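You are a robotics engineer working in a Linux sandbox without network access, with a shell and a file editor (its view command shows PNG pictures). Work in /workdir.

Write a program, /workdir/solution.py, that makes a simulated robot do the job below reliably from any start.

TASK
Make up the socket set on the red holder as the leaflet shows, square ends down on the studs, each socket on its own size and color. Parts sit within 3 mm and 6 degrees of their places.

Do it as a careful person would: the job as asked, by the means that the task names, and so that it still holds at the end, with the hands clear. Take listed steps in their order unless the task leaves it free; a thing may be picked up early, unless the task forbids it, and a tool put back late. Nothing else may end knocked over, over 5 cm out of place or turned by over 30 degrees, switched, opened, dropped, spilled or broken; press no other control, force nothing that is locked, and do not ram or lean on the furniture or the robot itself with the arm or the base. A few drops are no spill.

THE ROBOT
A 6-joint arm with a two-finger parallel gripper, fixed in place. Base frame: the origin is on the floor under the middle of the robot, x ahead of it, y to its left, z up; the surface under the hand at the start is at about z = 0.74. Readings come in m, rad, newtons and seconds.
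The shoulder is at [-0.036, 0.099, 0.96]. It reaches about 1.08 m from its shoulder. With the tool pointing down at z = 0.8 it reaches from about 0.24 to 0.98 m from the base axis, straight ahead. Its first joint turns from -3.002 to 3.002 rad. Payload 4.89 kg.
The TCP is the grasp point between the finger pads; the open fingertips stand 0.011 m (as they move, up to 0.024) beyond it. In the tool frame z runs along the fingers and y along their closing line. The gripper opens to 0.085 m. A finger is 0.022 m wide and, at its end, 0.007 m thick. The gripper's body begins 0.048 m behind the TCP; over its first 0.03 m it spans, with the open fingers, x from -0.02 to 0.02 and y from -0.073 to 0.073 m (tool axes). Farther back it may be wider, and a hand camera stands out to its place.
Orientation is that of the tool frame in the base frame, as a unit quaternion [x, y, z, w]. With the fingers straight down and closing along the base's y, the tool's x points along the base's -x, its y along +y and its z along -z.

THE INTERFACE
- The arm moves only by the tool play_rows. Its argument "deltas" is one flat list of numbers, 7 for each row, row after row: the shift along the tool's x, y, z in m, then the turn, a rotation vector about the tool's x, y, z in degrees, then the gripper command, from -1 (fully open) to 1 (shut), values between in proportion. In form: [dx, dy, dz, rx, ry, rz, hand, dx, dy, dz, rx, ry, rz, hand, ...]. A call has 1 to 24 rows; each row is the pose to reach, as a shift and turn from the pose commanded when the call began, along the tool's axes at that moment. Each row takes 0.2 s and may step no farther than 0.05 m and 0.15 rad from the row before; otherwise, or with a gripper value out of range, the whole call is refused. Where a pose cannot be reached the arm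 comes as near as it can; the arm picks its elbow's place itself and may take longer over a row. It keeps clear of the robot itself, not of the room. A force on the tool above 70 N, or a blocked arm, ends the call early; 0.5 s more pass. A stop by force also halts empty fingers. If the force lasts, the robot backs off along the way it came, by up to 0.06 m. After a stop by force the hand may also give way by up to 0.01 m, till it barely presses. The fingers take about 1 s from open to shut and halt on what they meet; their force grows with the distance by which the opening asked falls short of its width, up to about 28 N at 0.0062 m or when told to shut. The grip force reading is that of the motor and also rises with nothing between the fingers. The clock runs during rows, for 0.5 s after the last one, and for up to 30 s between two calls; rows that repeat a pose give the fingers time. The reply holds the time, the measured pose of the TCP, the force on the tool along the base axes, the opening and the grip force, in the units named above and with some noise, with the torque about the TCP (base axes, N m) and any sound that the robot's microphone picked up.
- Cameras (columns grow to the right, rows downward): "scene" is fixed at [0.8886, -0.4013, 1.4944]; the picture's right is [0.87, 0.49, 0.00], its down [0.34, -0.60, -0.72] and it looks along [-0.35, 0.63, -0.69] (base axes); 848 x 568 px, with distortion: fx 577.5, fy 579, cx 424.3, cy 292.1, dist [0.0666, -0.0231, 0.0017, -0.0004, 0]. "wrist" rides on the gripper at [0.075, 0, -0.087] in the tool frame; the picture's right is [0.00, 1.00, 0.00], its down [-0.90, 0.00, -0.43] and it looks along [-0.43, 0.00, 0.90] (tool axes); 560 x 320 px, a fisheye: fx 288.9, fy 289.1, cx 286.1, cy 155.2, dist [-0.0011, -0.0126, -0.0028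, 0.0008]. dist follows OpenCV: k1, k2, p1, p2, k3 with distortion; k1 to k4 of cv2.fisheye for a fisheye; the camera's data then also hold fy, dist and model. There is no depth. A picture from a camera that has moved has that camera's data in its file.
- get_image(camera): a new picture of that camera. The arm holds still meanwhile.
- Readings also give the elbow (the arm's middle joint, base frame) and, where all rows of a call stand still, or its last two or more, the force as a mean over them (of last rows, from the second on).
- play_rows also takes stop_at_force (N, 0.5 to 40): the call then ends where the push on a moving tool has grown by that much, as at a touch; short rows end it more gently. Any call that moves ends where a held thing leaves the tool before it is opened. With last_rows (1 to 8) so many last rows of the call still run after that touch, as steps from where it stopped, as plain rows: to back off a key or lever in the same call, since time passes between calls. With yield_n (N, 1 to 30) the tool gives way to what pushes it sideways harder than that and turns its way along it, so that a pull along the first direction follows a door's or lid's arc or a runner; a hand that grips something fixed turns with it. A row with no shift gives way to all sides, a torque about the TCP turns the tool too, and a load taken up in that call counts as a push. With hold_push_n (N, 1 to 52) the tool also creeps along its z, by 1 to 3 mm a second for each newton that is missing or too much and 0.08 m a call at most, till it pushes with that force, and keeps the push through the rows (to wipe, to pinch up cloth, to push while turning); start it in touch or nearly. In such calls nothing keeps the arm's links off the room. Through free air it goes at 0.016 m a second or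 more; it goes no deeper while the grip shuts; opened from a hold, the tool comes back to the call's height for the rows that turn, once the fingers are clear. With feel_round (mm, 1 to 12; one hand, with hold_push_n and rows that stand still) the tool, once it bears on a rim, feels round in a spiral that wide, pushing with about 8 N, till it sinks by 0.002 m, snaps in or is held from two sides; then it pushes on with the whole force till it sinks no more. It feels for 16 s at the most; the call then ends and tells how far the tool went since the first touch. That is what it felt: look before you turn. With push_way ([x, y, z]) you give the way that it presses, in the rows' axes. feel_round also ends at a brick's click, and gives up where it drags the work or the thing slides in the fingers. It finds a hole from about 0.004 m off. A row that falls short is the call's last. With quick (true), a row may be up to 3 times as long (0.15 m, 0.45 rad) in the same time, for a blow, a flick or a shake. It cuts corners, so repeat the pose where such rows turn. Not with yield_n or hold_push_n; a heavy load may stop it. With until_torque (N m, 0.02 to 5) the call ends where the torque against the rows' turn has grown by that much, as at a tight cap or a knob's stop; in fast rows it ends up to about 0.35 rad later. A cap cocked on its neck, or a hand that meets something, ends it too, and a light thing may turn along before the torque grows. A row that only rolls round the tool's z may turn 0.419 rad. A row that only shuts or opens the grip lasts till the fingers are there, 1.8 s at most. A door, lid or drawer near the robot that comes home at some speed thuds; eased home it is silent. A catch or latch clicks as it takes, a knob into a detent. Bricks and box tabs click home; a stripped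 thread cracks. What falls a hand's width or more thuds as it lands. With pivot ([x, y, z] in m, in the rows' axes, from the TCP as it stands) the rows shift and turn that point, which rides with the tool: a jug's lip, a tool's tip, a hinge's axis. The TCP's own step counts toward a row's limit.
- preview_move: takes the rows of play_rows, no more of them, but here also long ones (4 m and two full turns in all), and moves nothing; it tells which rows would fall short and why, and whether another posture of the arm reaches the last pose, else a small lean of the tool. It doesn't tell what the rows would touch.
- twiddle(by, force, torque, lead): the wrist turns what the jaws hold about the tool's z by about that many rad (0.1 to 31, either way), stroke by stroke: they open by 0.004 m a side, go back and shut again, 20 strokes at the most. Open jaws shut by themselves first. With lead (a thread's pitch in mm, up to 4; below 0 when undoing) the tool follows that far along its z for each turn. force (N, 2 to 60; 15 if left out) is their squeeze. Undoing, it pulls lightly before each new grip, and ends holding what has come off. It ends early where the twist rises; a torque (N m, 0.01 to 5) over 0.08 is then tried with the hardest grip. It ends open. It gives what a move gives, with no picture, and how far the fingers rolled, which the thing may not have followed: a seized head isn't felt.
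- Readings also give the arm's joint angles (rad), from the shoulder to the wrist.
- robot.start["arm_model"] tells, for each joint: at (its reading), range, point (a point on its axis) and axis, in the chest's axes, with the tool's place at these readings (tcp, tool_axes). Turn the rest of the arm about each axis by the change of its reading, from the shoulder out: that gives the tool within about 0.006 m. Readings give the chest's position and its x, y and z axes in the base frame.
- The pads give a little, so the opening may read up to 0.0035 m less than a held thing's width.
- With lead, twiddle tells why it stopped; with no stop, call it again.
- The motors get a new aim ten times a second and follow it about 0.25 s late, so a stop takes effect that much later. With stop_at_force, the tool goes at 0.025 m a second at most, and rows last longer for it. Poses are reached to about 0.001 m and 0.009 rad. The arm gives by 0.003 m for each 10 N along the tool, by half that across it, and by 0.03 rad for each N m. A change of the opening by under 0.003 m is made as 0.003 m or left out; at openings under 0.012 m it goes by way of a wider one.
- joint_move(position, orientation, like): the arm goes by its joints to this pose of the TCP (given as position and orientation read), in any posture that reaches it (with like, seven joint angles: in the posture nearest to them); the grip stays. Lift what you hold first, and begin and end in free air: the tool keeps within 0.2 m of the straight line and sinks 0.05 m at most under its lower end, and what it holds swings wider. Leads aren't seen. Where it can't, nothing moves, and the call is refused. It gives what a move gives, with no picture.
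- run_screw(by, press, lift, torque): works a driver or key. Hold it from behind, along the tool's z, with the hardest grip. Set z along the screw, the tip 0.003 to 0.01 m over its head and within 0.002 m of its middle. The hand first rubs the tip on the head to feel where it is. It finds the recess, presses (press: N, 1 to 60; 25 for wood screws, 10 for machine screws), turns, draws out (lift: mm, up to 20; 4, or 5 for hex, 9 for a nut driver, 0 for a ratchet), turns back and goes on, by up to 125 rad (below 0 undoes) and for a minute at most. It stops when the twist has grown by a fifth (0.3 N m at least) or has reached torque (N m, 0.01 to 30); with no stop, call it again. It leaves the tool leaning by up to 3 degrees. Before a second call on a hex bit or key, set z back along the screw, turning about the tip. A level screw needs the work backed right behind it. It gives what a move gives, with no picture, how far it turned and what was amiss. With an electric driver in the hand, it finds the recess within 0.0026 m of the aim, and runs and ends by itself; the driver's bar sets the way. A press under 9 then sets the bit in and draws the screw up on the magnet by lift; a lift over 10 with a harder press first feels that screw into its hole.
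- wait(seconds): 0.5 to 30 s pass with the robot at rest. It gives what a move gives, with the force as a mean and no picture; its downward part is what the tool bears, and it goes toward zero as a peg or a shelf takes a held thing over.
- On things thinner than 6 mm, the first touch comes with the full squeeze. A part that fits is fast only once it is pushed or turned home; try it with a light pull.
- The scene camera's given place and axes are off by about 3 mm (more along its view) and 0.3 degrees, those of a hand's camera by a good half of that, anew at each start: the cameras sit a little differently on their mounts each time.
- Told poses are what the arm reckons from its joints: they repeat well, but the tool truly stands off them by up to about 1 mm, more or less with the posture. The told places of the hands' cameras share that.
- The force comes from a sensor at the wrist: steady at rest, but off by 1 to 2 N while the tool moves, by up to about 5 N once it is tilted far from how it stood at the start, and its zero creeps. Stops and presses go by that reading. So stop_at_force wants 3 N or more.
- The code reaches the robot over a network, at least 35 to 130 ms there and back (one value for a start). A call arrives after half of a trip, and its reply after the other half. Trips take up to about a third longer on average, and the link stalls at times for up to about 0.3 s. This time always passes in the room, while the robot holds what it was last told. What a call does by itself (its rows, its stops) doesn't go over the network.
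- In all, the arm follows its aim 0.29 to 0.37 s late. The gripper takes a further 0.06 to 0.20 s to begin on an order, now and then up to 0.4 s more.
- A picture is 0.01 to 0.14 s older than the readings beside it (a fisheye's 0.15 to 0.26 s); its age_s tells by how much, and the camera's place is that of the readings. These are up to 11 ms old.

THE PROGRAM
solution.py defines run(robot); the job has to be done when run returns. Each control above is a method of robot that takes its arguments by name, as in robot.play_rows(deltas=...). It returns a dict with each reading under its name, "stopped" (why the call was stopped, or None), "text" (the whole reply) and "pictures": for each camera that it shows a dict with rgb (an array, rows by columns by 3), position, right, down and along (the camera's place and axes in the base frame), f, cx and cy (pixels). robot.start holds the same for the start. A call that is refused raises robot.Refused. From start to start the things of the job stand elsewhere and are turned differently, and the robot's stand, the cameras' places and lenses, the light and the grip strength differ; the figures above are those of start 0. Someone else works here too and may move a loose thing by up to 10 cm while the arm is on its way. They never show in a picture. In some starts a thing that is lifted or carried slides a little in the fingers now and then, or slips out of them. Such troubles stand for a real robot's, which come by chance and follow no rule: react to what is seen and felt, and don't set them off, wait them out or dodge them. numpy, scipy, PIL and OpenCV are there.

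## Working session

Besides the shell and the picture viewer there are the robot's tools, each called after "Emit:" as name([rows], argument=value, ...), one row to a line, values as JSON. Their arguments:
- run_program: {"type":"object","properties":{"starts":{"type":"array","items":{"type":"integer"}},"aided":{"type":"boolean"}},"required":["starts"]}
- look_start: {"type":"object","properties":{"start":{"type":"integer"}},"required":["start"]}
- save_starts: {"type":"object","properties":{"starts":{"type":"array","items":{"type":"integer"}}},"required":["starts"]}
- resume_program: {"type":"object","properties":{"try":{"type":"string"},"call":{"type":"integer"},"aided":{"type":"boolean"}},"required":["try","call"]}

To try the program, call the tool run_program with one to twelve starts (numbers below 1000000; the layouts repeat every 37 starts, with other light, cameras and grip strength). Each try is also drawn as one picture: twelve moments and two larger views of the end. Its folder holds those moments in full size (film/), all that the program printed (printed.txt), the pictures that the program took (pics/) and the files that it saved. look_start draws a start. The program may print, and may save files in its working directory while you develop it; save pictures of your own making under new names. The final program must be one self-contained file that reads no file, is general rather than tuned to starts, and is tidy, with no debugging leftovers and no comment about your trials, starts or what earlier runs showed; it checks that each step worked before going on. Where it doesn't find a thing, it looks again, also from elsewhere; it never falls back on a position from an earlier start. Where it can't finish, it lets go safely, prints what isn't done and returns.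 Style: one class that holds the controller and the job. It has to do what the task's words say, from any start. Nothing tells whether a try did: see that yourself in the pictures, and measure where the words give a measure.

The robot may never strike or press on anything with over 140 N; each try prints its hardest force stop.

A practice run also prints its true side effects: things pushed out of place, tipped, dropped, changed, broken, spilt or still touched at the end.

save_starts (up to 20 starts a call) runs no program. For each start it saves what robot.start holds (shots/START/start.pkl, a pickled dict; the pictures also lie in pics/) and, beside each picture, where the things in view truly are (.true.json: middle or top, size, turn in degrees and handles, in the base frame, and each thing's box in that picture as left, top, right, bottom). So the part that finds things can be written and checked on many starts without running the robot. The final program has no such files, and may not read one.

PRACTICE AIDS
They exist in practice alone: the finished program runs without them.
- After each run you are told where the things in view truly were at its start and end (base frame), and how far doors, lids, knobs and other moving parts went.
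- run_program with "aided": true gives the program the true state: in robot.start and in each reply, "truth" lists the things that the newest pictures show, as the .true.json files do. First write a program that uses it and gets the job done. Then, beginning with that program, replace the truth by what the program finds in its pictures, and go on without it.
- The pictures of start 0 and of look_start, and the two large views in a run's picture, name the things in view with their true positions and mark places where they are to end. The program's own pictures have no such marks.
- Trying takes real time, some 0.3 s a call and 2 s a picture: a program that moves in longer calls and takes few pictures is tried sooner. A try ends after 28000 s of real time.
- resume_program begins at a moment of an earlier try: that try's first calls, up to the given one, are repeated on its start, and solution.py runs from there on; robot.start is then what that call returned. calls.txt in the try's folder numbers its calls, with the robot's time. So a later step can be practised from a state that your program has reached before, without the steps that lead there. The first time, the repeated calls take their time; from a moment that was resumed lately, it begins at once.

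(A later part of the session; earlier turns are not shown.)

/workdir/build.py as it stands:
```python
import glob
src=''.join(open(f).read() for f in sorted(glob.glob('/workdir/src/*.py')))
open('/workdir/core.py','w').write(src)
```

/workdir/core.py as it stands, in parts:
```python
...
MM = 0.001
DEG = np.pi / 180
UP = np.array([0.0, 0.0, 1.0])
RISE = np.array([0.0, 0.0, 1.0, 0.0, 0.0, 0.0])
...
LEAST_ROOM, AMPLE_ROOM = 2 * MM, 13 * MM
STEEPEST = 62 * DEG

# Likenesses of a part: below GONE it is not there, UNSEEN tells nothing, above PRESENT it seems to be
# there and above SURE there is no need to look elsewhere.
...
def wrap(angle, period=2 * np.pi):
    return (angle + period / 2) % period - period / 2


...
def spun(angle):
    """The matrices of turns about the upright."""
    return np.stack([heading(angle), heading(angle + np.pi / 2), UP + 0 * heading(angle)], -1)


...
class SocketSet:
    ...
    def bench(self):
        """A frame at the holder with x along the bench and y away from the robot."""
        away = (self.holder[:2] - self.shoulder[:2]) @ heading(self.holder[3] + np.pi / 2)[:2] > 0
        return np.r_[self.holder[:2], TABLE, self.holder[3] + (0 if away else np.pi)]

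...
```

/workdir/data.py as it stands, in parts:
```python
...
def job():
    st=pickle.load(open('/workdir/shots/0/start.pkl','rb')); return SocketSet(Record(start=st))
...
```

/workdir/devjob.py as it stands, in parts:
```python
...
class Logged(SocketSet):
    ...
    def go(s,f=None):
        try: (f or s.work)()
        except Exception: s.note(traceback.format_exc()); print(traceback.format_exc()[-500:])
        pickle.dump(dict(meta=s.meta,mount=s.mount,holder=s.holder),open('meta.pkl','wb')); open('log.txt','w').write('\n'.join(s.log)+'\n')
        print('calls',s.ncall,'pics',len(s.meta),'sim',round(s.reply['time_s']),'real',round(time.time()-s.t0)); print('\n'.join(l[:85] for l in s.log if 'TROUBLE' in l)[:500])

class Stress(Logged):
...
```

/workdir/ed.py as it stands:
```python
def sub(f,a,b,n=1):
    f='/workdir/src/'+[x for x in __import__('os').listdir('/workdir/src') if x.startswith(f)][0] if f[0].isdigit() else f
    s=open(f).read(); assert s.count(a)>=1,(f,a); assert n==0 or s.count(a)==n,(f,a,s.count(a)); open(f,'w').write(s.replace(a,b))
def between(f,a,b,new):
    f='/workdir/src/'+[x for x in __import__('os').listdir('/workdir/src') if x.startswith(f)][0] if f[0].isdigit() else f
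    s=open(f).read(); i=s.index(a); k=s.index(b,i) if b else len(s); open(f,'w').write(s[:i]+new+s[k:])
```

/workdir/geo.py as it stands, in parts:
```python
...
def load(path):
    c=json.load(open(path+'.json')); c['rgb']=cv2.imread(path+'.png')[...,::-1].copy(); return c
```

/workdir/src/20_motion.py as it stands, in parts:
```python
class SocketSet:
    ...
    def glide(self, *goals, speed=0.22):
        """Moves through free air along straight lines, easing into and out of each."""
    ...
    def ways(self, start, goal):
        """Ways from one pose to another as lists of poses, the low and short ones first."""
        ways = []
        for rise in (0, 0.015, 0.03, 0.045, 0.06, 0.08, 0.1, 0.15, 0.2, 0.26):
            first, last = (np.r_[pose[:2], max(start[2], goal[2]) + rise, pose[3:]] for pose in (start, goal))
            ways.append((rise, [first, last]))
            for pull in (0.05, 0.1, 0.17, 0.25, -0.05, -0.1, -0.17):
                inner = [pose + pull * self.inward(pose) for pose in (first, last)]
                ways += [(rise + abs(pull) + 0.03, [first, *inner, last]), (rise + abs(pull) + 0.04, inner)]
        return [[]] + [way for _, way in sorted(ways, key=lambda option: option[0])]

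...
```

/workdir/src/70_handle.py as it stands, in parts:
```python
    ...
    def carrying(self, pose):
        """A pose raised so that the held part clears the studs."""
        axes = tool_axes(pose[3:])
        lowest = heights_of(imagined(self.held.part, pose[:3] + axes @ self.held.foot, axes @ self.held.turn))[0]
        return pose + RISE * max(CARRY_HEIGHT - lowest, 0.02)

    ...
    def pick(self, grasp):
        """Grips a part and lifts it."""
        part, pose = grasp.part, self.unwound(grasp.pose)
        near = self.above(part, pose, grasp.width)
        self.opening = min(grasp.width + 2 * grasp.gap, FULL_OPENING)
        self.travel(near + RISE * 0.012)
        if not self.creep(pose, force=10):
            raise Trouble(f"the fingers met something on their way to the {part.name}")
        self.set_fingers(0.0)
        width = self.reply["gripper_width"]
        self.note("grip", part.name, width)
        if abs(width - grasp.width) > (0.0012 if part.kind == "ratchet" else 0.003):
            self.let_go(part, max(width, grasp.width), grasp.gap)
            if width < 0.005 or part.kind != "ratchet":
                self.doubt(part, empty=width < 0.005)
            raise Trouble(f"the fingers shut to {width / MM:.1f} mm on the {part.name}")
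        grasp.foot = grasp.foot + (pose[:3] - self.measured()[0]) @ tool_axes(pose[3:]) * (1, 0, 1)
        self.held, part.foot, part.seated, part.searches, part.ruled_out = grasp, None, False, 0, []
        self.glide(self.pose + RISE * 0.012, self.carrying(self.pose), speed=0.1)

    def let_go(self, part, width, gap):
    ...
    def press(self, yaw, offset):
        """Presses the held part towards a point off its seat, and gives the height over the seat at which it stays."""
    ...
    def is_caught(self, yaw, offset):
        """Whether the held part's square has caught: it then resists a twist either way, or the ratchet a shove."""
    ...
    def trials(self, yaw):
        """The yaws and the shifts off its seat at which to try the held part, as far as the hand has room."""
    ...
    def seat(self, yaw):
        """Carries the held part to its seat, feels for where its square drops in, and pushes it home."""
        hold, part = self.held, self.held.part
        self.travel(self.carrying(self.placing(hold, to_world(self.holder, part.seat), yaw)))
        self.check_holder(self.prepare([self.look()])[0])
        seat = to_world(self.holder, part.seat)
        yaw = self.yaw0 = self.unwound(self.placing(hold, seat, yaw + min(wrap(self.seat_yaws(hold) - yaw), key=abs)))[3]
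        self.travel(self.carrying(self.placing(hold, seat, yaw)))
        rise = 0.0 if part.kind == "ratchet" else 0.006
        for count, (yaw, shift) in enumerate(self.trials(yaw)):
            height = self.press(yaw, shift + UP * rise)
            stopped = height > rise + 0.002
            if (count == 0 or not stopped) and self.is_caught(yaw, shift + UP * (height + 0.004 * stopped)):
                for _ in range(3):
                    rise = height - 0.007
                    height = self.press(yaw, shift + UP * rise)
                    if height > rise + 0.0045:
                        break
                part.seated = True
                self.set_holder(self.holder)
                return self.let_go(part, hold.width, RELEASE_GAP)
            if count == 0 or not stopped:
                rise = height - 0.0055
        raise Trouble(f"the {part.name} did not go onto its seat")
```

```bash
cd /workdir; cat src/45_score.py; sed -n 1,278p src/15_cues.py
```

```text
    # ---- Finding the parts ----

    def prepare(self, views, part=None):
        """Adds to views their colours relative to the table's, and the depth of the solids that may hide a part.

        A part without a band could be taken for things that look like it, so what lies before those counts as hidden.
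        """
        shapes = [(rod_corners(rod), other.black) for other in self.placed(part) for rod in rods(other)]
        shapes += [(box_corners(box), False) for box in self.rest_boxes() if part and part.kind != "ratchet"]
        strip = lattice((0, 0.1), np.linspace(0, 1, 6)).reshape(-1, 3)
        shapes += [(self.leaflet[:3] + (strip + (left, 0, 0)) * (*LEAFLET_SIZE, 0) @ leaflet_axes(self.leaflet).T, True)
                   for left in np.linspace(-0.5, 0.4, 10)]
        for view in views:
            if not hasattr(view, "tones"):
                pixels = project(view, to_world(self.bench(), lattice(span(0.5, 0.01), span(0.2, 0.01))))
                rgb = sample(view.rgb, pixels)[sample(view.free, pixels) > 0.99]
                plain = rgb[(np.ptp(rgb, axis=1) < 0.3 * rgb.mean(1)) & (rgb.mean(1) > 35)]
                table = np.median(plain if len(plain) > 30 else view.rgb[view.free > 0], 0)
                view.tones = cv2.GaussianBlur(view.rgb / np.float32(table), (0, 0), 0.6)
            view.depth = np.full(view.free.shape, 9, np.float32)
            distances = [np.linalg.norm(corners - view.position, axis=1).mean() for corners, _ in shapes]
            for index in np.argsort(distances)[::-1]:
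                corners, dark = shapes[index]
                if (unit(corners - view.position) @ view.axes[2]).min() > 0.2:
                    hull = cv2.convexHull(np.round(project(view, corners)).astype(np.int32))
                    alike = part and part.size is None and (dark or not part.black)
                    cv2.fillConvexPoly(view.depth, hull, 0 if alike else distances[index])
                    if alike:
                        cv2.polylines(view.depth, [hull], True, 0, 5)
            view.depth *= view.free
        return views

    def resting_places(self, part, centre, reach, fallen):
        """Groups of (middles, ways) in which a part could stand, or else lie, within reach of a point."""
        ratchet = part.kind == "ratchet"
        radius, step = (HANDLE[-1, 2], 0.006) if ratchet else (part.radius, 0.004)
        ground = to_world(np.r_[centre[:2], self.holder[2], self.bench()[3]],
                          lattice(span(reach[0] + part.length / 2, step), span(reach[1] + part.length / 2, step)))
        inner = (np.abs((ground - centre[:3]) @ spun(self.bench()[3]))[..., :2] <= reach).all(-1)
        floor = np.full(ground.shape[:2], 1.0, np.float32)
        for level in np.arange(0, 0.055 if fallen else 0.001, 0.0025):
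            unknown = floor == 1
            free = self.gaps(ground[unknown] + UP * (radius + level), part, radius) > radius - 0.002
            floor[unknown] = np.where(free, level, 1)
        floor[(floor > 0) & (box_distance(ground, self.leaflet_boxes()[0]) < radius + 0.04)] = 1
        standing = (ground + UP * (floor[..., None] + part.length / 2))[inner & (floor < 0.03)]
        groups = [] if ratchet else [(standing, way + 0 * standing) for way in (UP, -UP)[:1 + fallen]]
        if not (fallen or ratchet):
            return groups
        along = np.linspace(-1, 1, 3 + int(part.length / 0.015)) * (part.length - radius) / 2
        slopes = np.array([0, 1, -1, 2, -2, 3, -3, 4, -4] if fallen else [0]) * min(0.011 / part.length, 0.25)
        inner &= floor < 1
        cells, middles, ways = np.indices(floor.shape)[::-1].transpose(1, 2, 0)[inner], [], []
        for yaw in np.arange(0, 360, 4 if ratchet else 10 if part.length > 0.05 else 15) * DEG:
            floors = 1 - sample(1 - floor, cells[:, None] + np.round(along[:, None] * heading(yaw)[:2] / step))
            if ratchet:
                floors[:, 0] += 0.01
            needs = (floors[:, None] - slopes[:, None] * along).max(-1)
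            height, slope = needs.min(-1), slopes[needs.argmin(-1)]
            rests = height < 0.06
            height = height + radius if fallen else 0 * height + ON_REST + HANDLE_HEIGHT
            middles.append((ground[inner] + UP * height[:, None])[rests])
            ways.append(unit(heading(yaw + self.bench()[3]) + UP * slope[rests, None]))
        return groups + [(np.vstack(middles), np.vstack(ways))]

    def refine(self, part, views, reach=0.004):
        """A copy of a part in the pose near its own that views suggest, with its likeness as its score.

        One that lies is taken to have settled on the table, the plate or the rest where that fits nearly as well.
        """

        def sinking(points):
            return -np.minimum(self.gaps(points, part, 0), points[..., 2] - self.holder[2]).min(-1)

        def rolling(copy):
            return [spine_of(copy)] * (part.size is None and not part.black)

        ratchet, level = part.kind == "ratchet", abs(part.turn[2, 2]) > 0.9999
        if ratchet and level and abs(part.foot[2] - self.holder[2] - ON_REST) < 0.0005:
            return polish(part, views, np.eye(3)[:2], UP, reach)
        if level and not ratchet:
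            if heights_of(part)[0] < self.holder[2] + 0.001:
                return polish(part, views, np.eye(3)[:2], rolling(part), reach)
            return polish(part, views, np.eye(3), rolling(part), reach, sinking)
        free = polish(part, views, np.eye(3), [*part.turn.T[int(ratchet):2 + ratchet], *rolling(part)], reach, sinking)
        middle, spine = middle_of(free), spine_of(free)
        floor = self.holder[2] + PLATE[2] * (np.abs((middle - self.holder[:3]) @ spun(self.holder[3])) < PLATE)[:2].all()
        if ratchet and abs(middle[2] - self.holder[2] - ON_REST - HANDLE_HEIGHT) < 0.004 and floor == self.holder[2]:
            rested = polish(imagined(part, *poses_along(
                part, np.r_[middle[:2], floor + ON_REST + HANDLE_HEIGHT], unit(spine * (1, 1, 0)),
                roll_of(free) - wrap(roll_of(free), 60 * DEG))), views, np.eye(3)[:2], UP, reach)
        elif abs(spine[2]) < 0.45 and heights_of(free)[0] < floor + 0.008:
            rested = settled(free, floor)
            rested = polish(rested, views, np.eye(3)[:2], [UP, *rolling(rested)], reach)
        else:
            return free
        return rested if sinking(skin_of(rested)) < 0.003 and rested.score > free.score - 0.07 else free

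    def rolled(self, part, middle, way, views, fallen):
        """Copies of a part along a line at the likeliest rolls about it. A fallen ratchet's handle is fitted first."""
        rolls, slides = np.arange(0, 90 if part.kind == "extension" else 1, 15) * DEG, [0]
        if part.kind == "ratchet" and fallen:
            handle = imagined(part, *poses_along(part, middle, way), whole=False)
            handle = polish(handle, views, np.eye(3), handle.turn.T[1:], 0.007)
            middle, way, rolls, slides = middle_of(handle), spine_of(handle), span(180, 10)[1:] * DEG, span(0.012, 0.003)
        poses = [poses_along(part, middle + way * slide, way, roll) for roll in rolls for slide in slides]
        scores = likeness(part, *zip(*poses), views, 0.0025)
        best = poses[scores.argmax()]
        other = poses[(scores * [np.trace(turn.T @ best[1]) < 2.6 for _, turn in poses]).argmax()]
        return [imagined(part, *pose) for pose in (best, other)[:1 + (len(slides) > 1)]]

    def candidates(self, part, views, centre, reach, fallen):
        """Copies of a part in the poses that views suggest near a point, the likeliest first."""
        found, rough = [], imagined(part, None, None, whole=not fallen)
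        self.prepare(views, part)
        for middles, ways in self.resting_places(part, centre, reach, fallen):
            if not len(middles):
                continue
            lying = abs(ways[0, 2]) < 0.99
            best = np.argsort(-hunch(part, middles, ways, views))[:16000 if lying and fallen else 4000]
            middles, ways = middles[best], ways[best]
            scores = likeness(rough, *poses_along(part, middles, ways), views, 0.004 if lying else 0.003)
            for _ in range(5 if lying else 2):
                index = scores.argmax()
                found += [self.refine(copy, views, 0.006 if lying and part.kind != "ratchet" else 0.004)
                          for copy in self.rolled(part, middles[index], ways[index], views, fallen)]
                scores[(np.linalg.norm(middles - middles[index], axis=1) < 0.012) & (ways @ ways[index] > 0.8)] = 0
        for wrong, empty in part.ruled_out:
            found = [copy for copy in found
                     if not (is_near(copy, wrong) and (empty or spine_of(copy) @ spine_of(wrong) > 0.9))]
        return sorted(found, key=lambda copy: -copy.score)

    def best_near(self, part, views):
        """A copy of a part in the likeliest pose of any kind round about its own."""
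        rivals = self.candidates(part, views, middle_of(part), (0.016, 0.016), fallen=True)
        return max(rivals + [self.refine(part, views)], key=lambda rival: rival.score)


def darkness(tones):
    return np.clip((0.22 - brightest(tones)) / 0.1, 0, 1)


def metal_match(tones):
    return np.clip((tones.min(-1) / (brightest(tones) + 1e-3) - 0.15) / 0.25, 0, 1) * (1 - darkness(tones))


def plain_metal(tones):
    return np.clip((tones.min(-1) / (brightest(tones) + 1e-3) - 0.45) / 0.25, 0, 1) * (1 - darkness(tones))


def colour_match(tones, size):
    """How much tones look like the band of a size."""
    hue, saturation, value = np.moveaxis(cv2.cvtColor(
        np.float32(tones).reshape(1, -1, 3), cv2.COLOR_RGB2HSV).reshape(tones.shape), -1, 0)
    if HUES[size] is None:
        return np.clip((0.3 - saturation) / 0.12, 0, 1) * np.clip((value - 0.25) / 0.2, 0, 1)
    slack = (7, 7, 12, 30, 16, 16)[size]
    return (np.clip(2 - np.abs(wrap(hue - HUES[size], 360)) / slack, 0, 1)
            * np.clip((saturation - 0.25) / 0.3, 0, 1) * np.clip((value - 0.08) / 0.08, 0, 1))


def sighted(view, points):
    """The pixels of points, whether nothing known hides them, and the pixels to a metre there."""
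    pixels, offset = project(view, points), points - view.position
    distance = np.sqrt(np.einsum("...i,...i", offset, offset))
    return pixels, np.float32(sample(view.depth, pixels) > distance), view.focal[0] / distance


def edge_cue(view, lines, within, slack, soft=0.08, dark=False):
    """How sharply a view changes across lines of points that go round other points: (strength, weight).

    soft is the contrast that counts half. With dark, only a change from dark inside to light outside
    counts; otherwise any does, as far as it does not go on outside like a shadow's.
    """
    pixels, seen, scale = sighted(view, lines)
    run, middle = np.diff(pixels, axis=1), (pixels[:, 1:] + pixels[:, :-1]) / 2
    length = np.hypot(run[..., 0], run[..., 1]) + 1e-6
    step = run[..., ::-1] * (-1, 1) * (np.maximum(slack * scale[:, 1:], 1.1) / length)[..., None]
    step *= np.sign((step * (middle - project(view, within))).sum(-1, keepdims=True))
    inner, outer = sample(view.tones, middle - step), sample(view.tones, middle + step)
    weight = np.minimum(length, 8) * seen[:, 1:] * seen[:, :-1]
    if dark:
        change = brightest(outer) - brightest(inner)
    else:
        onward = np.maximum((sample(view.tones, middle + 3 * step) - outer) * np.sign(outer - inner), 0)
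        change = brightest(np.abs(outer - inner) - onward)
    contrast = np.maximum(change, 0) / (brightest(np.maximum(inner, outer)) + 0.15)
    return np.array([(contrast / (contrast + soft) * (1 + soft) * weight).sum(1), weight.sum(1)])


def area_cue(view, points, measure, size):
    """How well a view's tones at groups of points suit a measure: (strength, weight)."""
    pixels, seen, scale = sighted(view, points)
    weight = seen * scale * size
    return np.array([(measure(sample(view.tones, pixels)) * weight).mean(1), weight.mean(1)])


def cylinder_sight(view, bases, axes):
    """How a camera sees cylinders about many axes.

    wall gives points by height, radius and angle from the side facing the camera; rim gives the
    angle of the outline for a radius; cap gives the outline of an end that faces up or down the axis.
    """
    bases, axes = bases[:, None], axes[:, None]
    level = ((view.position - bases) * axes).sum(-1)
    toward = view.position - bases - level[..., None] * axes
    off_axis = np.linalg.norm(toward, axis=-1) + 1e-9
    toward = toward / off_axis[..., None]
    sideways = np.cross(axes, toward)

    def wall(height, radius=0.0, angle=0.0):
        height, angle = np.broadcast_arrays(height + 0 * level, angle + 0 * level)
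        return bases + axes * height[..., None] + radius * (
            toward * np.cos(angle)[..., None] + sideways * np.sin(angle)[..., None])

    def rim(radius):
        return np.arccos(np.minimum(radius / off_axis, 0.99))

    def cap(height, radius, way):
        arc = np.linspace(-1, 1, 8)
        return wall(height, radius, np.where((level - height) * way > 0, np.pi + arc * (np.pi - rim(radius)),
                                             arc * rim(radius)))

    return Record(wall=wall, rim=rim, cap=cap, steepness=lambda height: np.arctan2(level - height, off_axis))


def side_cues(view, sight, sections, slack, *look):
    """The cues of the two long sides of a row of cylinders, as far as a wider one is not right behind them."""
    cues = {"left": 0, "right": 0}
    for low, high, radius in sections:
        backed = np.sqrt(sections[:, 2].max() ** 2 - radius ** 2) * np.abs(np.tan(sight.steepness(low)[:, 0]))
        heights = np.linspace(low + 0.002, high - 0.001, 3 + int((high - low) / 0.014))
        for name, side in (("left", 1), ("right", -1)):
            cues[name] += edge_cue(view, sight.wall(heights, radius, side * sight.rim(radius)),
                                   sight.wall((low + high) / 2), slack, *look) * np.maximum(1 - backed / (high - low), 0)
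    return cues


def square_cue(part, feet, turns, view, slack):
    """The cue of those edges of the square on top of a part that face the camera."""
    (low, high, _), normals = part.profile[-1], heading(np.arange(4) * np.pi / 2)
    corners = (normals + np.roll(normals, 1, 0)) * SQUARE / 2
    edges = np.linspace(np.vstack([corners, corners]) + UP * high,
                        np.vstack([np.roll(corners, -1, 0) + UP * high, corners + UP * low]), 3, axis=1)
    camera = np.einsum("ni,nij->nj", view.position - feet, turns)
    facing = camera @ normals.T > SQUARE / 2
    shown = np.hstack([facing | (camera[:, 2:] > high), facing | np.roll(facing, 1, 1)])
    lines = (feet[:, None] + edges.reshape(-1, 3) @ turns.transpose(0, 2, 1)).reshape(-1, 3, 3)
    middles = np.repeat(feet + turns[..., 2] * (high - 0.002), 8, 0)[:, None]
    return (edge_cue(view, lines, middles, slack, FAINT).reshape(2, -1, 8) * shown).sum(-1)


def round_cues(part, feet, turns, view, slack):
    """What a view shows of a socket, the adapter or the extension at many poses."""
    sight, lying = cylinder_sight(view, feet, turns[..., 2]), 1 - np.abs(turns[:, 2, 2:])
    extension = part.kind == "extension"
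    look = (0.6 - 0.35 * lying, True) if part.black else (FAINT if extension else 0.08, False)

    def end_cue(height, radius, way):
        return edge_cue(view, sight.cap(height - way * 0.0005, radius - 0.0003, way),
                        sight.wall(height - way * 0.01), slack, *look)

    cues = side_cues(view, sight, part.profile[::1 + extension], slack, *look)
    cues["ends"] = end_cue(0, part.profile[0, 2], -1) + end_cue(*part.profile[0, 1:], 1) * (not extension)
    if extension:
        cues["square"] = square_cue(part, feet, turns, view, slack)
    if part.kind == "adapter":
        cues["square"] = area_cue(view, sight.wall(part.height - np.array([0.003, 0.005, 0.008])),
                                  lambda tones: darkness(tones / 2), 1 / 80)
    low, high, radius = part.profile[np.diff(part.profile[:, :2]).argmax()]
    rim, slant = sight.rim(radius), np.cos(sight.steepness(part.height / 2))
    heights = low + np.repeat([0.15, 0.4, 0.65], 3) * (min(high, part.height - 0.005) - low)
    cues["body"] = area_cue(view, sight.wall(heights, radius, np.tile([-0.5, 0, 0.5], 3) * rim),
                            (lambda tones: darkness(tones / (1 + 0.7 * lying[..., None]))) if part.black else metal_match,
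                            (slant + 0.2 * part.black) / 40)
    if part.size is not None:
        arc, bore = np.linspace(-1, 1, 8) * rim, BORES[part.size] / 2
        facing = np.clip(np.sin(sight.steepness(part.height)) - 0.3, 0, 1)
        cues["band"] = area_cue(view, sight.wall(part.height - BAND.mean(), radius, 0.7 * arc),
                                lambda tones: colour_match(tones, part.size), slant ** 2 / 15)
        cues["band edge"] = edge_cue(view, sight.wall(part.height - BAND[0], radius, 0.85 * arc),
                                     sight.wall(0), slack) * slant[:, 0]
        cues["bore"] = area_cue(view, sight.wall(part.height, 0.6 * bore, np.arange(6) * np.pi / 3),
                                darkness, facing / 13)
        if not part.black:
            cues["bore edge"] = edge_cue(view, sight.wall(part.height, 1.1 * bore, np.linspace(0, 2 * np.pi, 13)),
                                         sight.wall(part.height), slack, 0.6, True) * facing[:, 0] * 2
    return cues


def ratchet_cues(part, feet, turns, view, slack):
    """What a view shows of the ratchet, or of its handle alone, at many poses."""
    sight = cylinder_sight(view, feet + turns[..., 2] * HANDLE_HEIGHT, turns[..., 0])
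    cues = side_cues(view, sight, HANDLE, slack)
    cues["end"] = edge_cue(view, sight.cap(*HANDLE[-1, 1:], 1), sight.wall(HANDLE[-1, 1] - 0.02), slack)
    cues["body"] = area_cue(view, sight.wall(np.linspace(-0.01, 0.22, 16), 0.007, np.tile([-0.4, 0.4], 8)),
                            plain_metal, 1 / 20)
    if not part.whole:
        return cues
    camera = np.einsum("ni,nij->nj", view.position - feet, turns)

    def placed(xy, z):
        local = np.concatenate([xy + 0 * z[..., None], z[..., None] + 0 * xy[:, :1]], -1)
        return feet[:, None] + local @ turns.transpose(0, 2, 1)

    above = camera[:, 2:] > HEAD_FACES.mean()
    near, far = np.where(above, *HEAD_FACES[::-1]), np.where(above, *HEAD_FACES)
    for name, outline in (("head left", HEAD), ("head right", HEAD * (1, -1))):
        cues[name] = 0
        for arc in (outline[:3], outline[2:6], outline[5:]):
            outward = unit(np.cross(np.r_[arc[-1] - arc[0], 0], UP))[:2]
            outward *= np.sign(outward @ arc[1])
            facing = (camera[:, :2] - arc[1]) @ outward > 0
            for face, weight in ((near, 1), (far, facing)):
                cues[name] += edge_cue(view, placed(arc, face), placed(np.zeros((1, 2)), face), slack) * weight
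    circle = heading(np.linspace(0.5, 2 * np.pi - 0.5, 11))[:, :2] * LEVER[2] + (LEVER[0], 0)
    face = np.full((len(feet), 1), LEVER[1])
    drive, upper = cylinder_sight(view, feet, turns[..., 2]), unit(camera)[:, 2]
    lever = edge_cue(view, placed(circle, face), placed(np.array([(LEVER[0], 0)]), face), slack, 0.6, True)
    square = area_cue(view, drive.wall(np.repeat([0.003, 0.007], 3), 0.004, np.tile([-1.5, 0, 1.5], 2)),
                      lambda tones: darkness(tones / 1.8), 1 / 30)
    square += edge_cue(view, drive.cap(0, 0.007, -1), drive.wall(0.01), slack, 0.25, True)
    cues["black"] = lever * np.clip(2 * upper - 0.6, 0, 1) + square * np.clip(1.5 - 3.3 * upper, 0, 1)
    return cues


def likeness(part, feet, turns, views, slack=0.0015):
    """How well a part at each of many poses explains views, from 0 to 1; slack is the leeway for its edges."""
    feet = np.reshape(feet, (-1, 3))
    turns, totals = np.broadcast_to(turns, (len(feet), 3, 3)), {"left": np.zeros((2, len(feet)))}
    for view in views:
        offset = feet + turns @ part.middle - view.position
        distance = np.linalg.norm(offset, axis=1)
        shown = np.flatnonzero((offset @ view.axes[2] > 0.45 * distance) & (distance < 0.6))
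        for first in range(0, len(shown), 1000):
            some = shown[first:first + 1000]
            cues = (ratchet_cues if part.kind == "ratchet" else round_cues)(part, feet[some], turns[some], view, slack)
            for name, cue in cues.items():
                totals.setdefault(name, np.zeros((2, len(feet))))[:, some] += cue
    terms = np.array([(strength + 6 * UNSEEN) / (weight + 6) for strength, weight in totals.values()])
    likeness.terms = dict(zip(totals, terms))
    telling = ("body", "black") if part.kind == "ratchet" else ("band",)
    return np.exp(np.average(np.log(0.04 + terms), 0, [2.5 if name in telling else 1 for name in totals])) - 0.04


def polish(part, views, shifts, turns=(), reach=0.005, sinking=None):
    """A copy of a part in the best pose near its own, shifted along and turned about given directions.

    sinking tells how deep groups of points lie in other things, which counts against a pose.
    """
    shifts, turns = np.reshape(shifts, (-1, 3)), np.reshape(turns, (-1, 3))
    count = len(shifts) + len(turns)
    trials = np.random.default_rng(0).normal(size=(12 * count ** 2 + 8, count))
    trials = np.vstack([np.zeros(count), trials, -trials])
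    arms = np.where(np.abs(turns @ spine_of(part)) > 0.9, 0.02 if part.kind == "ratchet" else 0.007,
                    part.length / 2.5)[:, None]
    middle, turn, spread = middle_of(part), part.turn, reach * 0.7
    skin = ((skin_of(part) - middle) @ turn)[::5]
    while spread > 0.00025:
        moves, twists = trials[:, :len(shifts)] @ shifts * spread, trials[:, len(shifts):] @ (turns / arms) * spread
        tried = turned(twists) @ turn
        scores = likeness(part, middle + moves - tried @ part.middle, tried, views, max(spread * 0.8, 0.0009))
        if sinking:
            scores -= np.maximum(sinking((middle + moves)[:, None] + skin @ tried.transpose(0, 2, 1)) - 0.002, 0) / 0.02
        best = np.argsort(-scores)[:max(len(trials) // 12, 3)]
        middle, turn = middle + moves[best].mean(0), turned(twists[best].mean(0)) @ turn
        spread *= 0.6 if count < 3 else 0.75
    found = imagined(part, middle - turn @ part.middle, turn)
    found.score = likeness(part, found.foot, turn, views)[0]
    return found


def hunch(part, middles, ways, views):
    """A quick and rough likeness of a part whose length runs some ways through some middles."""
    total, weights = np.zeros((2, len(middles)))
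    for view in views:
        light = cv2.GaussianBlur(np.log(view.tones.mean(-1) + 0.1), (0, 0), 1)
        busy = np.hypot(cv2.Sobel(light, cv2.CV_32F, 1, 0), cv2.Sobel(light, cv2.CV_32F, 0, 1))
        layer = darkness(view.tones) if part.black else np.minimum(2 * busy, 1) * (0.2 + 0.8 * metal_match(view.tones))
        layer = cv2.GaussianBlur(np.float32(layer), (0, 0), 3)
        layers = [(layer, along) for along in np.linspace(-0.35, 0.35, 3 + int(part.length / 0.08)) * part.length]
        if part.size is not None and HUES[part.size] is not None:
            band = cv2.GaussianBlur(np.float32(colour_match(view.tones, part.size)), (0, 0), 1)
            layers.append((cv2.dilate(band, np.ones((25, 25))), part.length / 2 - BAND.mean()))
        shown = np.flatnonzero(np.linalg.norm(middles - view.position, axis=1) < 0.55)
        for layer, along in layers if len(shown) else ():
            pixels, seen, scale = sighted(view, middles[shown] + ways[shown] * along)
            weight = seen * (scale / 1450) ** 2
            total[shown] += weight * np.log(0.05 + sample(layer, pixels))
            weights[shown] += weight
    return (total - 1) / (weights + 0.4)


def read_yaw(part, views):
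    """The yaw of an upright socket's square: a deep one's by its two labels, a short one's by its hexagon."""
    angles, yaws = np.arange(360) * DEG, np.arange(180) * DEG
    fit = 0
    for view in views:
        if part.kind == "deep":
            points = part.foot + heading(angles)[:, None] * part.radius + UP * (
                part.height - np.linspace(0.013, 0.0205, 6))[:, None]
            pixels, seen, _ = sighted(view, points)
            ink = sample(view.tones, pixels).min(-1).max(-1)
            facing = heading(angles) @ unit((view.position - part.foot) * (1, 1, 0))
            weight = seen.min(-1) * np.clip((facing - 0.3) / 0.3, 0, 1)
            ink = np.minimum(ink / (np.percentile(ink[facing > 0.4], 70) + 0.02), 1)
            pattern = np.clip(0.5 + (0.0135 - np.abs(wrap(angles - yaws[:, None], np.pi)) * part.radius) / 0.002, 0, 1)
            fit = fit - ((ink - 0.15 - 0.7 * pattern) ** 2 * weight).sum(-1)
        else:
            radii = np.linspace(0.99, 1.12, 4) * BORES[part.size] / 2
            pixels, seen, _ = sighted(view, part.foot + UP * part.height + heading(angles)[:, None] * radii[:, None])
            ink = np.log(brightest(sample(view.tones, pixels)) + 0.15).mean(-1)
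            fit = fit - correlation(ink, np.cos(6 * (angles - yaws[:, None])), seen.min(-1))
    return yaws[fit.argmax()]
```

```bash
cd /workdir; cat t_end.py; ls runs/026_start43/film; cat runs/026_start43/printed.txt | head -20; python t_end.py 026
```

```text
"last film frames of runs, side by side"
import sys,glob,cv2,numpy as np
ims=[]
for d in sorted(sum([glob.glob(f'/workdir/runs/{a}*') for a in sys.argv[1:]],[])):
    f=sorted(glob.glob(d+'/film/*.png'))[-1]; im=cv2.imread(f)
    r=(im[...,2].astype(int)-im[...,:2].max(-1)>45).astype(np.uint8); r=cv2.morphologyEx(r,cv2.MORPH_CLOSE,np.ones((9,9)))
    n,l,st,c=cv2.connectedComponentsWithStats(r); k=1+st[1:,4].argmax(); x,y=c[k].astype(int)
    im=cv2.copyMakeBorder(im,150,150,150,150,cv2.BORDER_CONSTANT)[y+150-105:y+150+95,x+150-125:x+150+125]
    im=cv2.resize(im,None,fx=1.6,fy=1.6,interpolation=cv2.INTER_CUBIC); cv2.putText(im,d.split('/')[-1],(4,14),0,0.5,(0,255,255),1); ims.append(im)
while len(ims)%4: ims.append(ims[0]*0)
cv2.imwrite('/workdir/v/a.png',np.vstack([np.hstack(ims[i:i+4]) for i in range(0,len(ims),4)]))
00_0s.png
01_91s.png
02_150s.png
03_239s.png
04_377s.png
05_588s.png
06_811s.png
07_1058s.png
08_1304s.png
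09_1637s.png
10_2054s.png
11_2462s.png
Not done: ratchet.
calls 833 pics 209 sim 2462 real 2718
[378 p59 984s] TROUBLE the red short socket did not go onto its seat
[394 p61 1020s] TROUBLE the red short socket slipped out of the fingers
[449 p70 1166s] TROUBLE the red short socket did not go onto its seat
[522 p81 1342s] TROUBLE the extension slipped out of the fingers
[544 p89 1412s] TROUBLE the extension slipped out of the fingers
[594 p104 1542s] TROUBLE the ratchet slipped out of the fingers
[689 p147 1855s] TROUBLE there is no room to grip the ratchet
[794 p197 2272s] TROUBLE there is
```

View /workdir/v/a.png

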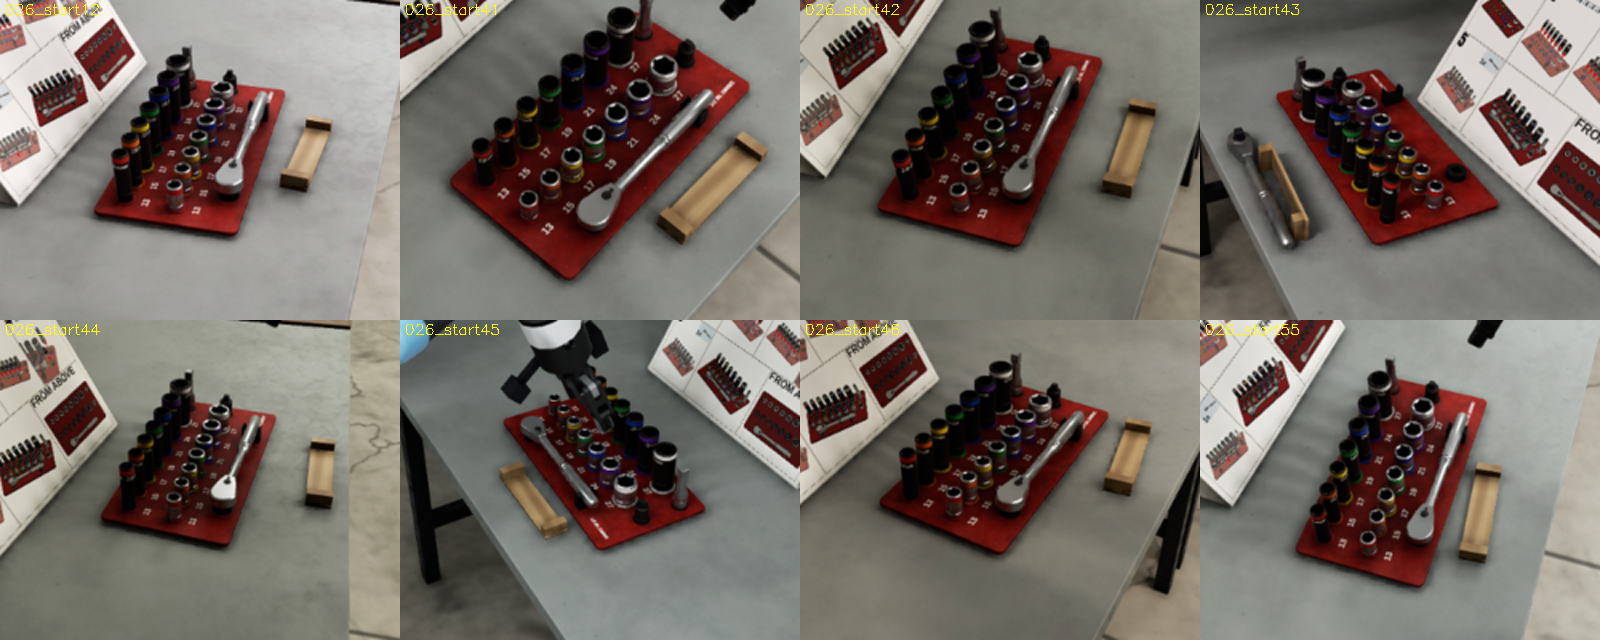

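```bash
cd /workdir; cat > t_rest.py <<'E'
from data import *
seen={}
for d in sorted(glob.glob('/workdir/runs/0[12]*')):
    try: P=pickle.load(open(d+'/meta.pkl','rb'))
    except Exception: continue
    n=int(d.split('start')[1])%37; m=P['meta'][-1] if P['meta'] else {}
    if m.get('rest') is not None: seen[n]=(d,m)
for n in sorted(seen):
    d,m=seen[n]; H=m['holder']; R=m['rest']; j=job(); j.holder=H
    print(n,os.path.basename(d),'flip',abs(j.bench()[3]-H[3])>1,'rest foot',((R[:3]-H[:3])@spun(H[3])/MM)[:2].round(),'yaw',round(wrap(R[3]-H[3])/DEG))
E
python t_rest.py
```

```text
0 021_start0 flip False rest foot [-127. -161.] yaw 4
1 014_start1 flip False rest foot [ -74. -148.] yaw -4
2 021_start2 flip False rest foot [-115. -169.] yaw 0
3 022_start40 flip False rest foot [ -55. -190.] yaw -1
4 026_start41 flip False rest foot [-108. -145.] yaw -2
5 026_start42 flip False rest foot [-113. -193.] yaw 2
6 026_start43 flip True rest foot [ 86. 154.] yaw -180
7 026_start44 flip False rest foot [ -99. -213.] yaw 6
8 026_start45 flip False rest foot [ -98. -146.] yaw 2
9 026_start46 flip False rest foot [ -40. -189.] yaw 10
10 016_start10 flip False rest foot [-124. -196.] yaw 8
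11 021_start11 flip False rest foot [-104. -156.] yaw 5
12 026_start12 flip False rest foot [-116. -150.] yaw -5
13 021_start13 flip False rest foot [ -18. -183.] yaw 3
14 021_start14 flip False rest foot [ -73. -171.] yaw 4
15 021_start15 flip False rest foot [ -58. -170.] yaw 6
16 021_start16 flip False rest foot [-142. -171.] yaw 6
17 022_start17 flip False rest foot [-102. -146.] yaw -6
18 026_start55 flip False rest foot [-167. -160.] yaw 6
19 022_start19 flip False rest foot [-162. -191.] yaw 4
20 022_start20 flip False rest foot [-136. -159.] yaw -5
21 022_start21 flip False rest foot [-130. -154.] yaw 4
22 022_start22 flip False rest foot [-188. -183.] yaw 4
23 022_start23 flip False rest foot [-121. -156.] yaw -1
24 022_start24 flip False rest foot [ -85. -195.] yaw 8
25 022_start25 flip False rest foot [-128. -154.] yaw 2
```

```bash
cd /workdir; python t_end.py 016_start7 016_start8 016_start9 016_start10 019_start5 022_start22 020 023 024 025; ls -d runs/01[5-9]* runs/02[0345]* | tr '\n' ' '
```

```text
runs/015_start3 runs/015_start4 runs/015_start5 runs/015_start6 runs/016_start10 runs/016_start7 runs/016_start8 runs/016_start9 runs/017_start5 runs/018_start7 runs/019_start5 runs/020_start0 runs/020_start1 runs/023_start0 runs/024_start0 runs/025_start0 
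```

View /workdir/v/a.png

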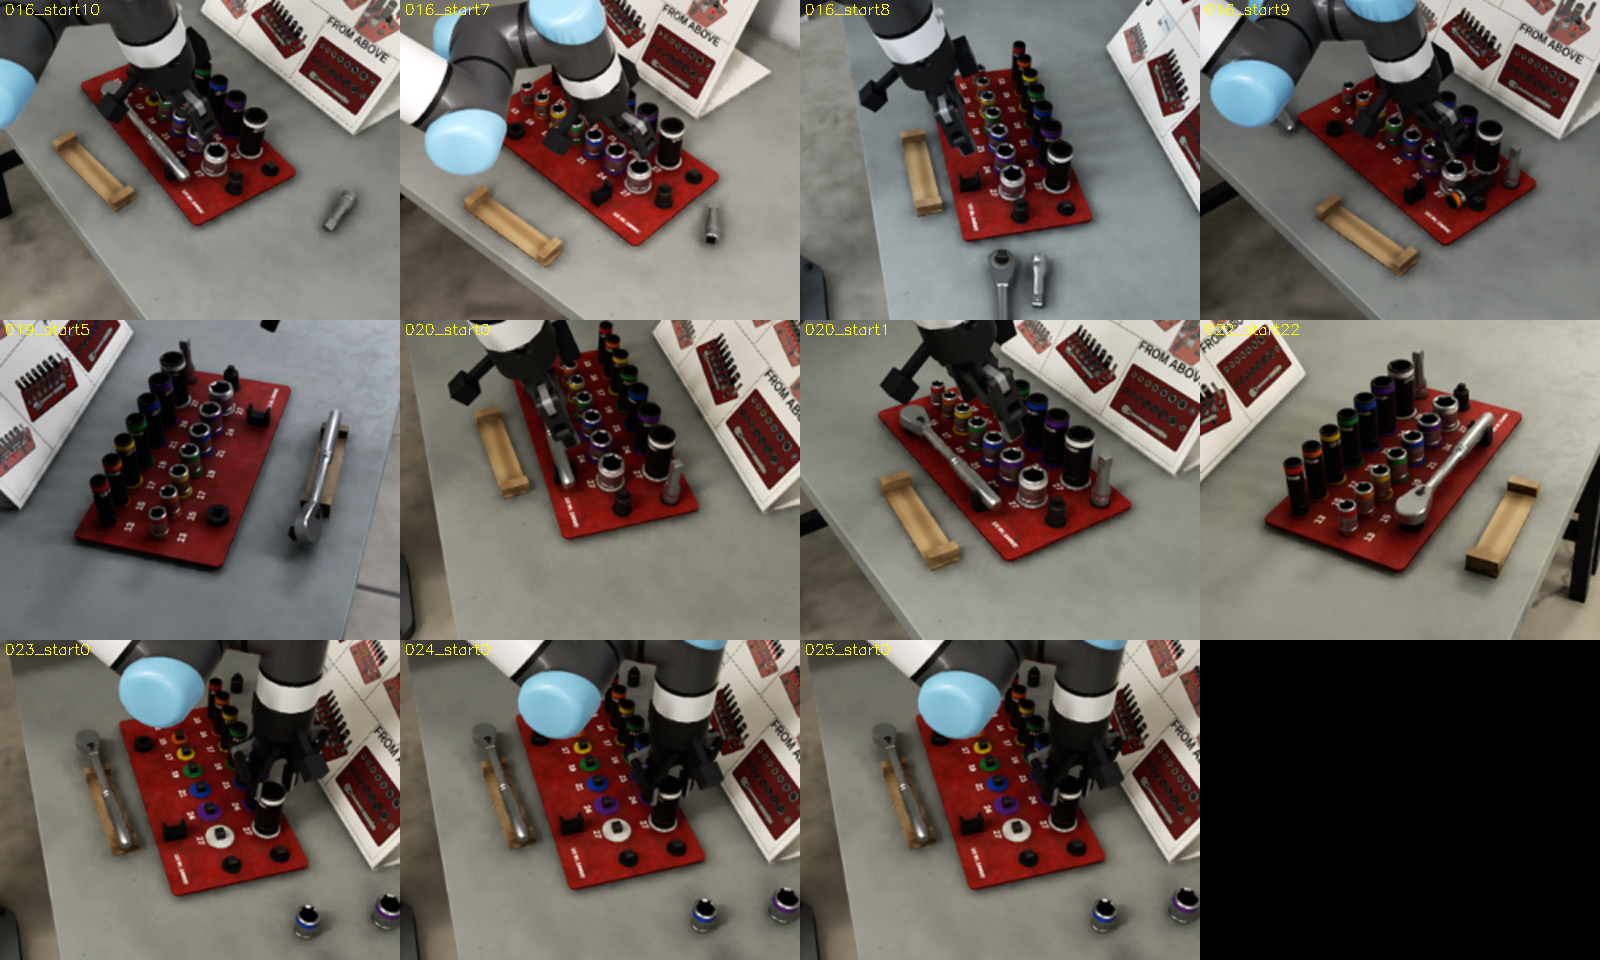

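```bash
cd /workdir; cp -r src src_old5; python - <<'E'
from ed import *
sub('70','''        self.glide(self.pose + RISE * 0.012, self.carrying(self.pose), speed=0.1)
''','''        self.glide(self.pose + RISE * 0.012, speed=0.1)
''')
sub('20','''        return [[]] + [way''','''        ramp = np.r_[(start + goal)[:2] / 2, max(start[2], goal[2]), (start + goal)[3:] / 2]
        return [[], [ramp]] + [way''')
between('70','''        rise = 0.0 if part.kind == "ratchet" else 0.006''','''                part.seated = True''','''        ratchet, unloaded, drift = part.kind == "ratchet", np.array(self.reply["contact_force"]), np.zeros(3)
        rise = 0.0 if ratchet else 0.006
        for count, (yaw, shift) in enumerate(self.trials(yaw)):
            height = self.press(yaw, shift + drift + UP * rise)
            stopped = height > rise + 0.002
            if not ratchet:
                push = (self.reply["contact_force"] - unloaded) @ spun(self.holder[3])
                drift = np.clip(drift + push * (GIVE, GIVE, 0), -0.002, 0.002)
            if (count == 0 or not stopped) and self.is_caught(yaw, shift + drift + UP * (height + 0.004 * stopped)):
                for _ in range(3):
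                    rise = height - 0.007
                    height = self.press(yaw, shift + drift + UP * rise)
                    if height > rise + 0.0045:
                        break
''')
sub('00','''STEEPEST = 62 * DEG
''','''STEEPEST = 62 * DEG
GIVE = 0.15 * MM  # sideways, for each newton
''')
E
sed -n '/def seat(self/,$p' src/70_handle.py; cat ed.py; cat stub.py; python build.py; grep -h "no longer" runs/02[126]*/log.txt | cut -c1-100
```

```text
    def seat(self, yaw):
        """Carries the held part to its seat, feels for where its square drops in, and pushes it home."""
        hold, part = self.held, self.held.part
        self.travel(self.carrying(self.placing(hold, to_world(self.holder, part.seat), yaw)))
        self.check_holder(self.prepare([self.look()])[0])
        seat = to_world(self.holder, part.seat)
        yaw = self.yaw0 = self.unwound(self.placing(hold, seat, yaw + min(wrap(self.seat_yaws(hold) - yaw), key=abs)))[3]
        self.travel(self.carrying(self.placing(hold, seat, yaw)))
        ratchet, unloaded, drift = part.kind == "ratchet", np.array(self.reply["contact_force"]), np.zeros(3)
        rise = 0.0 if ratchet else 0.006
        for count, (yaw, shift) in enumerate(self.trials(yaw)):
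            height = self.press(yaw, shift + drift + UP * rise)
            stopped = height > rise + 0.002
            if not ratchet:
                push = (self.reply["contact_force"] - unloaded) @ spun(self.holder[3])
                drift = np.clip(drift + push * (GIVE, GIVE, 0), -0.002, 0.002)
            if (count == 0 or not stopped) and self.is_caught(yaw, shift + drift + UP * (height + 0.004 * stopped)):
                for _ in range(3):
                    rise = height - 0.007
                    height = self.press(yaw, shift + drift + UP * rise)
                    if height > rise + 0.0045:
                        break
                part.seated = True
                self.set_holder(self.holder)
                return self.let_go(part, hold.width, RELEASE_GAP)
            if count == 0 or not stopped:
                rise = height - 0.0055
        raise Trouble(f"the {part.name} did not go onto its seat")
def sub(f,a,b,n=1):
    f='/workdir/src/'+[x for x in __import__('os').listdir('/workdir/src') if x.startswith(f)][0] if f[0].isdigit() else f
    s=open(f).read(); assert s.count(a)>=1,(f,a); assert n==0 or s.count(a)==n,(f,a,s.count(a)); open(f,'w').write(s.replace(a,b))
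def between(f,a,b,new):
    f='/workdir/src/'+[x for x in __import__('os').listdir('/workdir/src') if x.startswith(f)][0] if f[0].isdigit() else f
    s=open(f).read(); i=s.index(a); k=s.index(b,i) if b else len(s); open(f,'w').write(s[:i]+new+s[k:])
import sys
sys.path.insert(0, '/workdir')
from devjob import *
def run(robot):
    Logged(robot).go()
[206 p43 535s] TROUBLE the purple short socket is no longer where it was
[199 p41 545s] TROUBLE the purple short socket is no longer where it was
[205 p43 515s] TROUBLE the purple short socket is no longer where it was
[207 p43 550s] TROUBLE the purple short socket is no longer where it was
```

```bash
cd /workdir; cat > solution.py <<'E'
import sys
sys.path.insert(0, '/workdir')
from devjob import *
def run(robot):
    s=Stress(robot); s.kinds=('ratchet',); s.lo=0.15; s.go()
E
```

```text
(no output)
```

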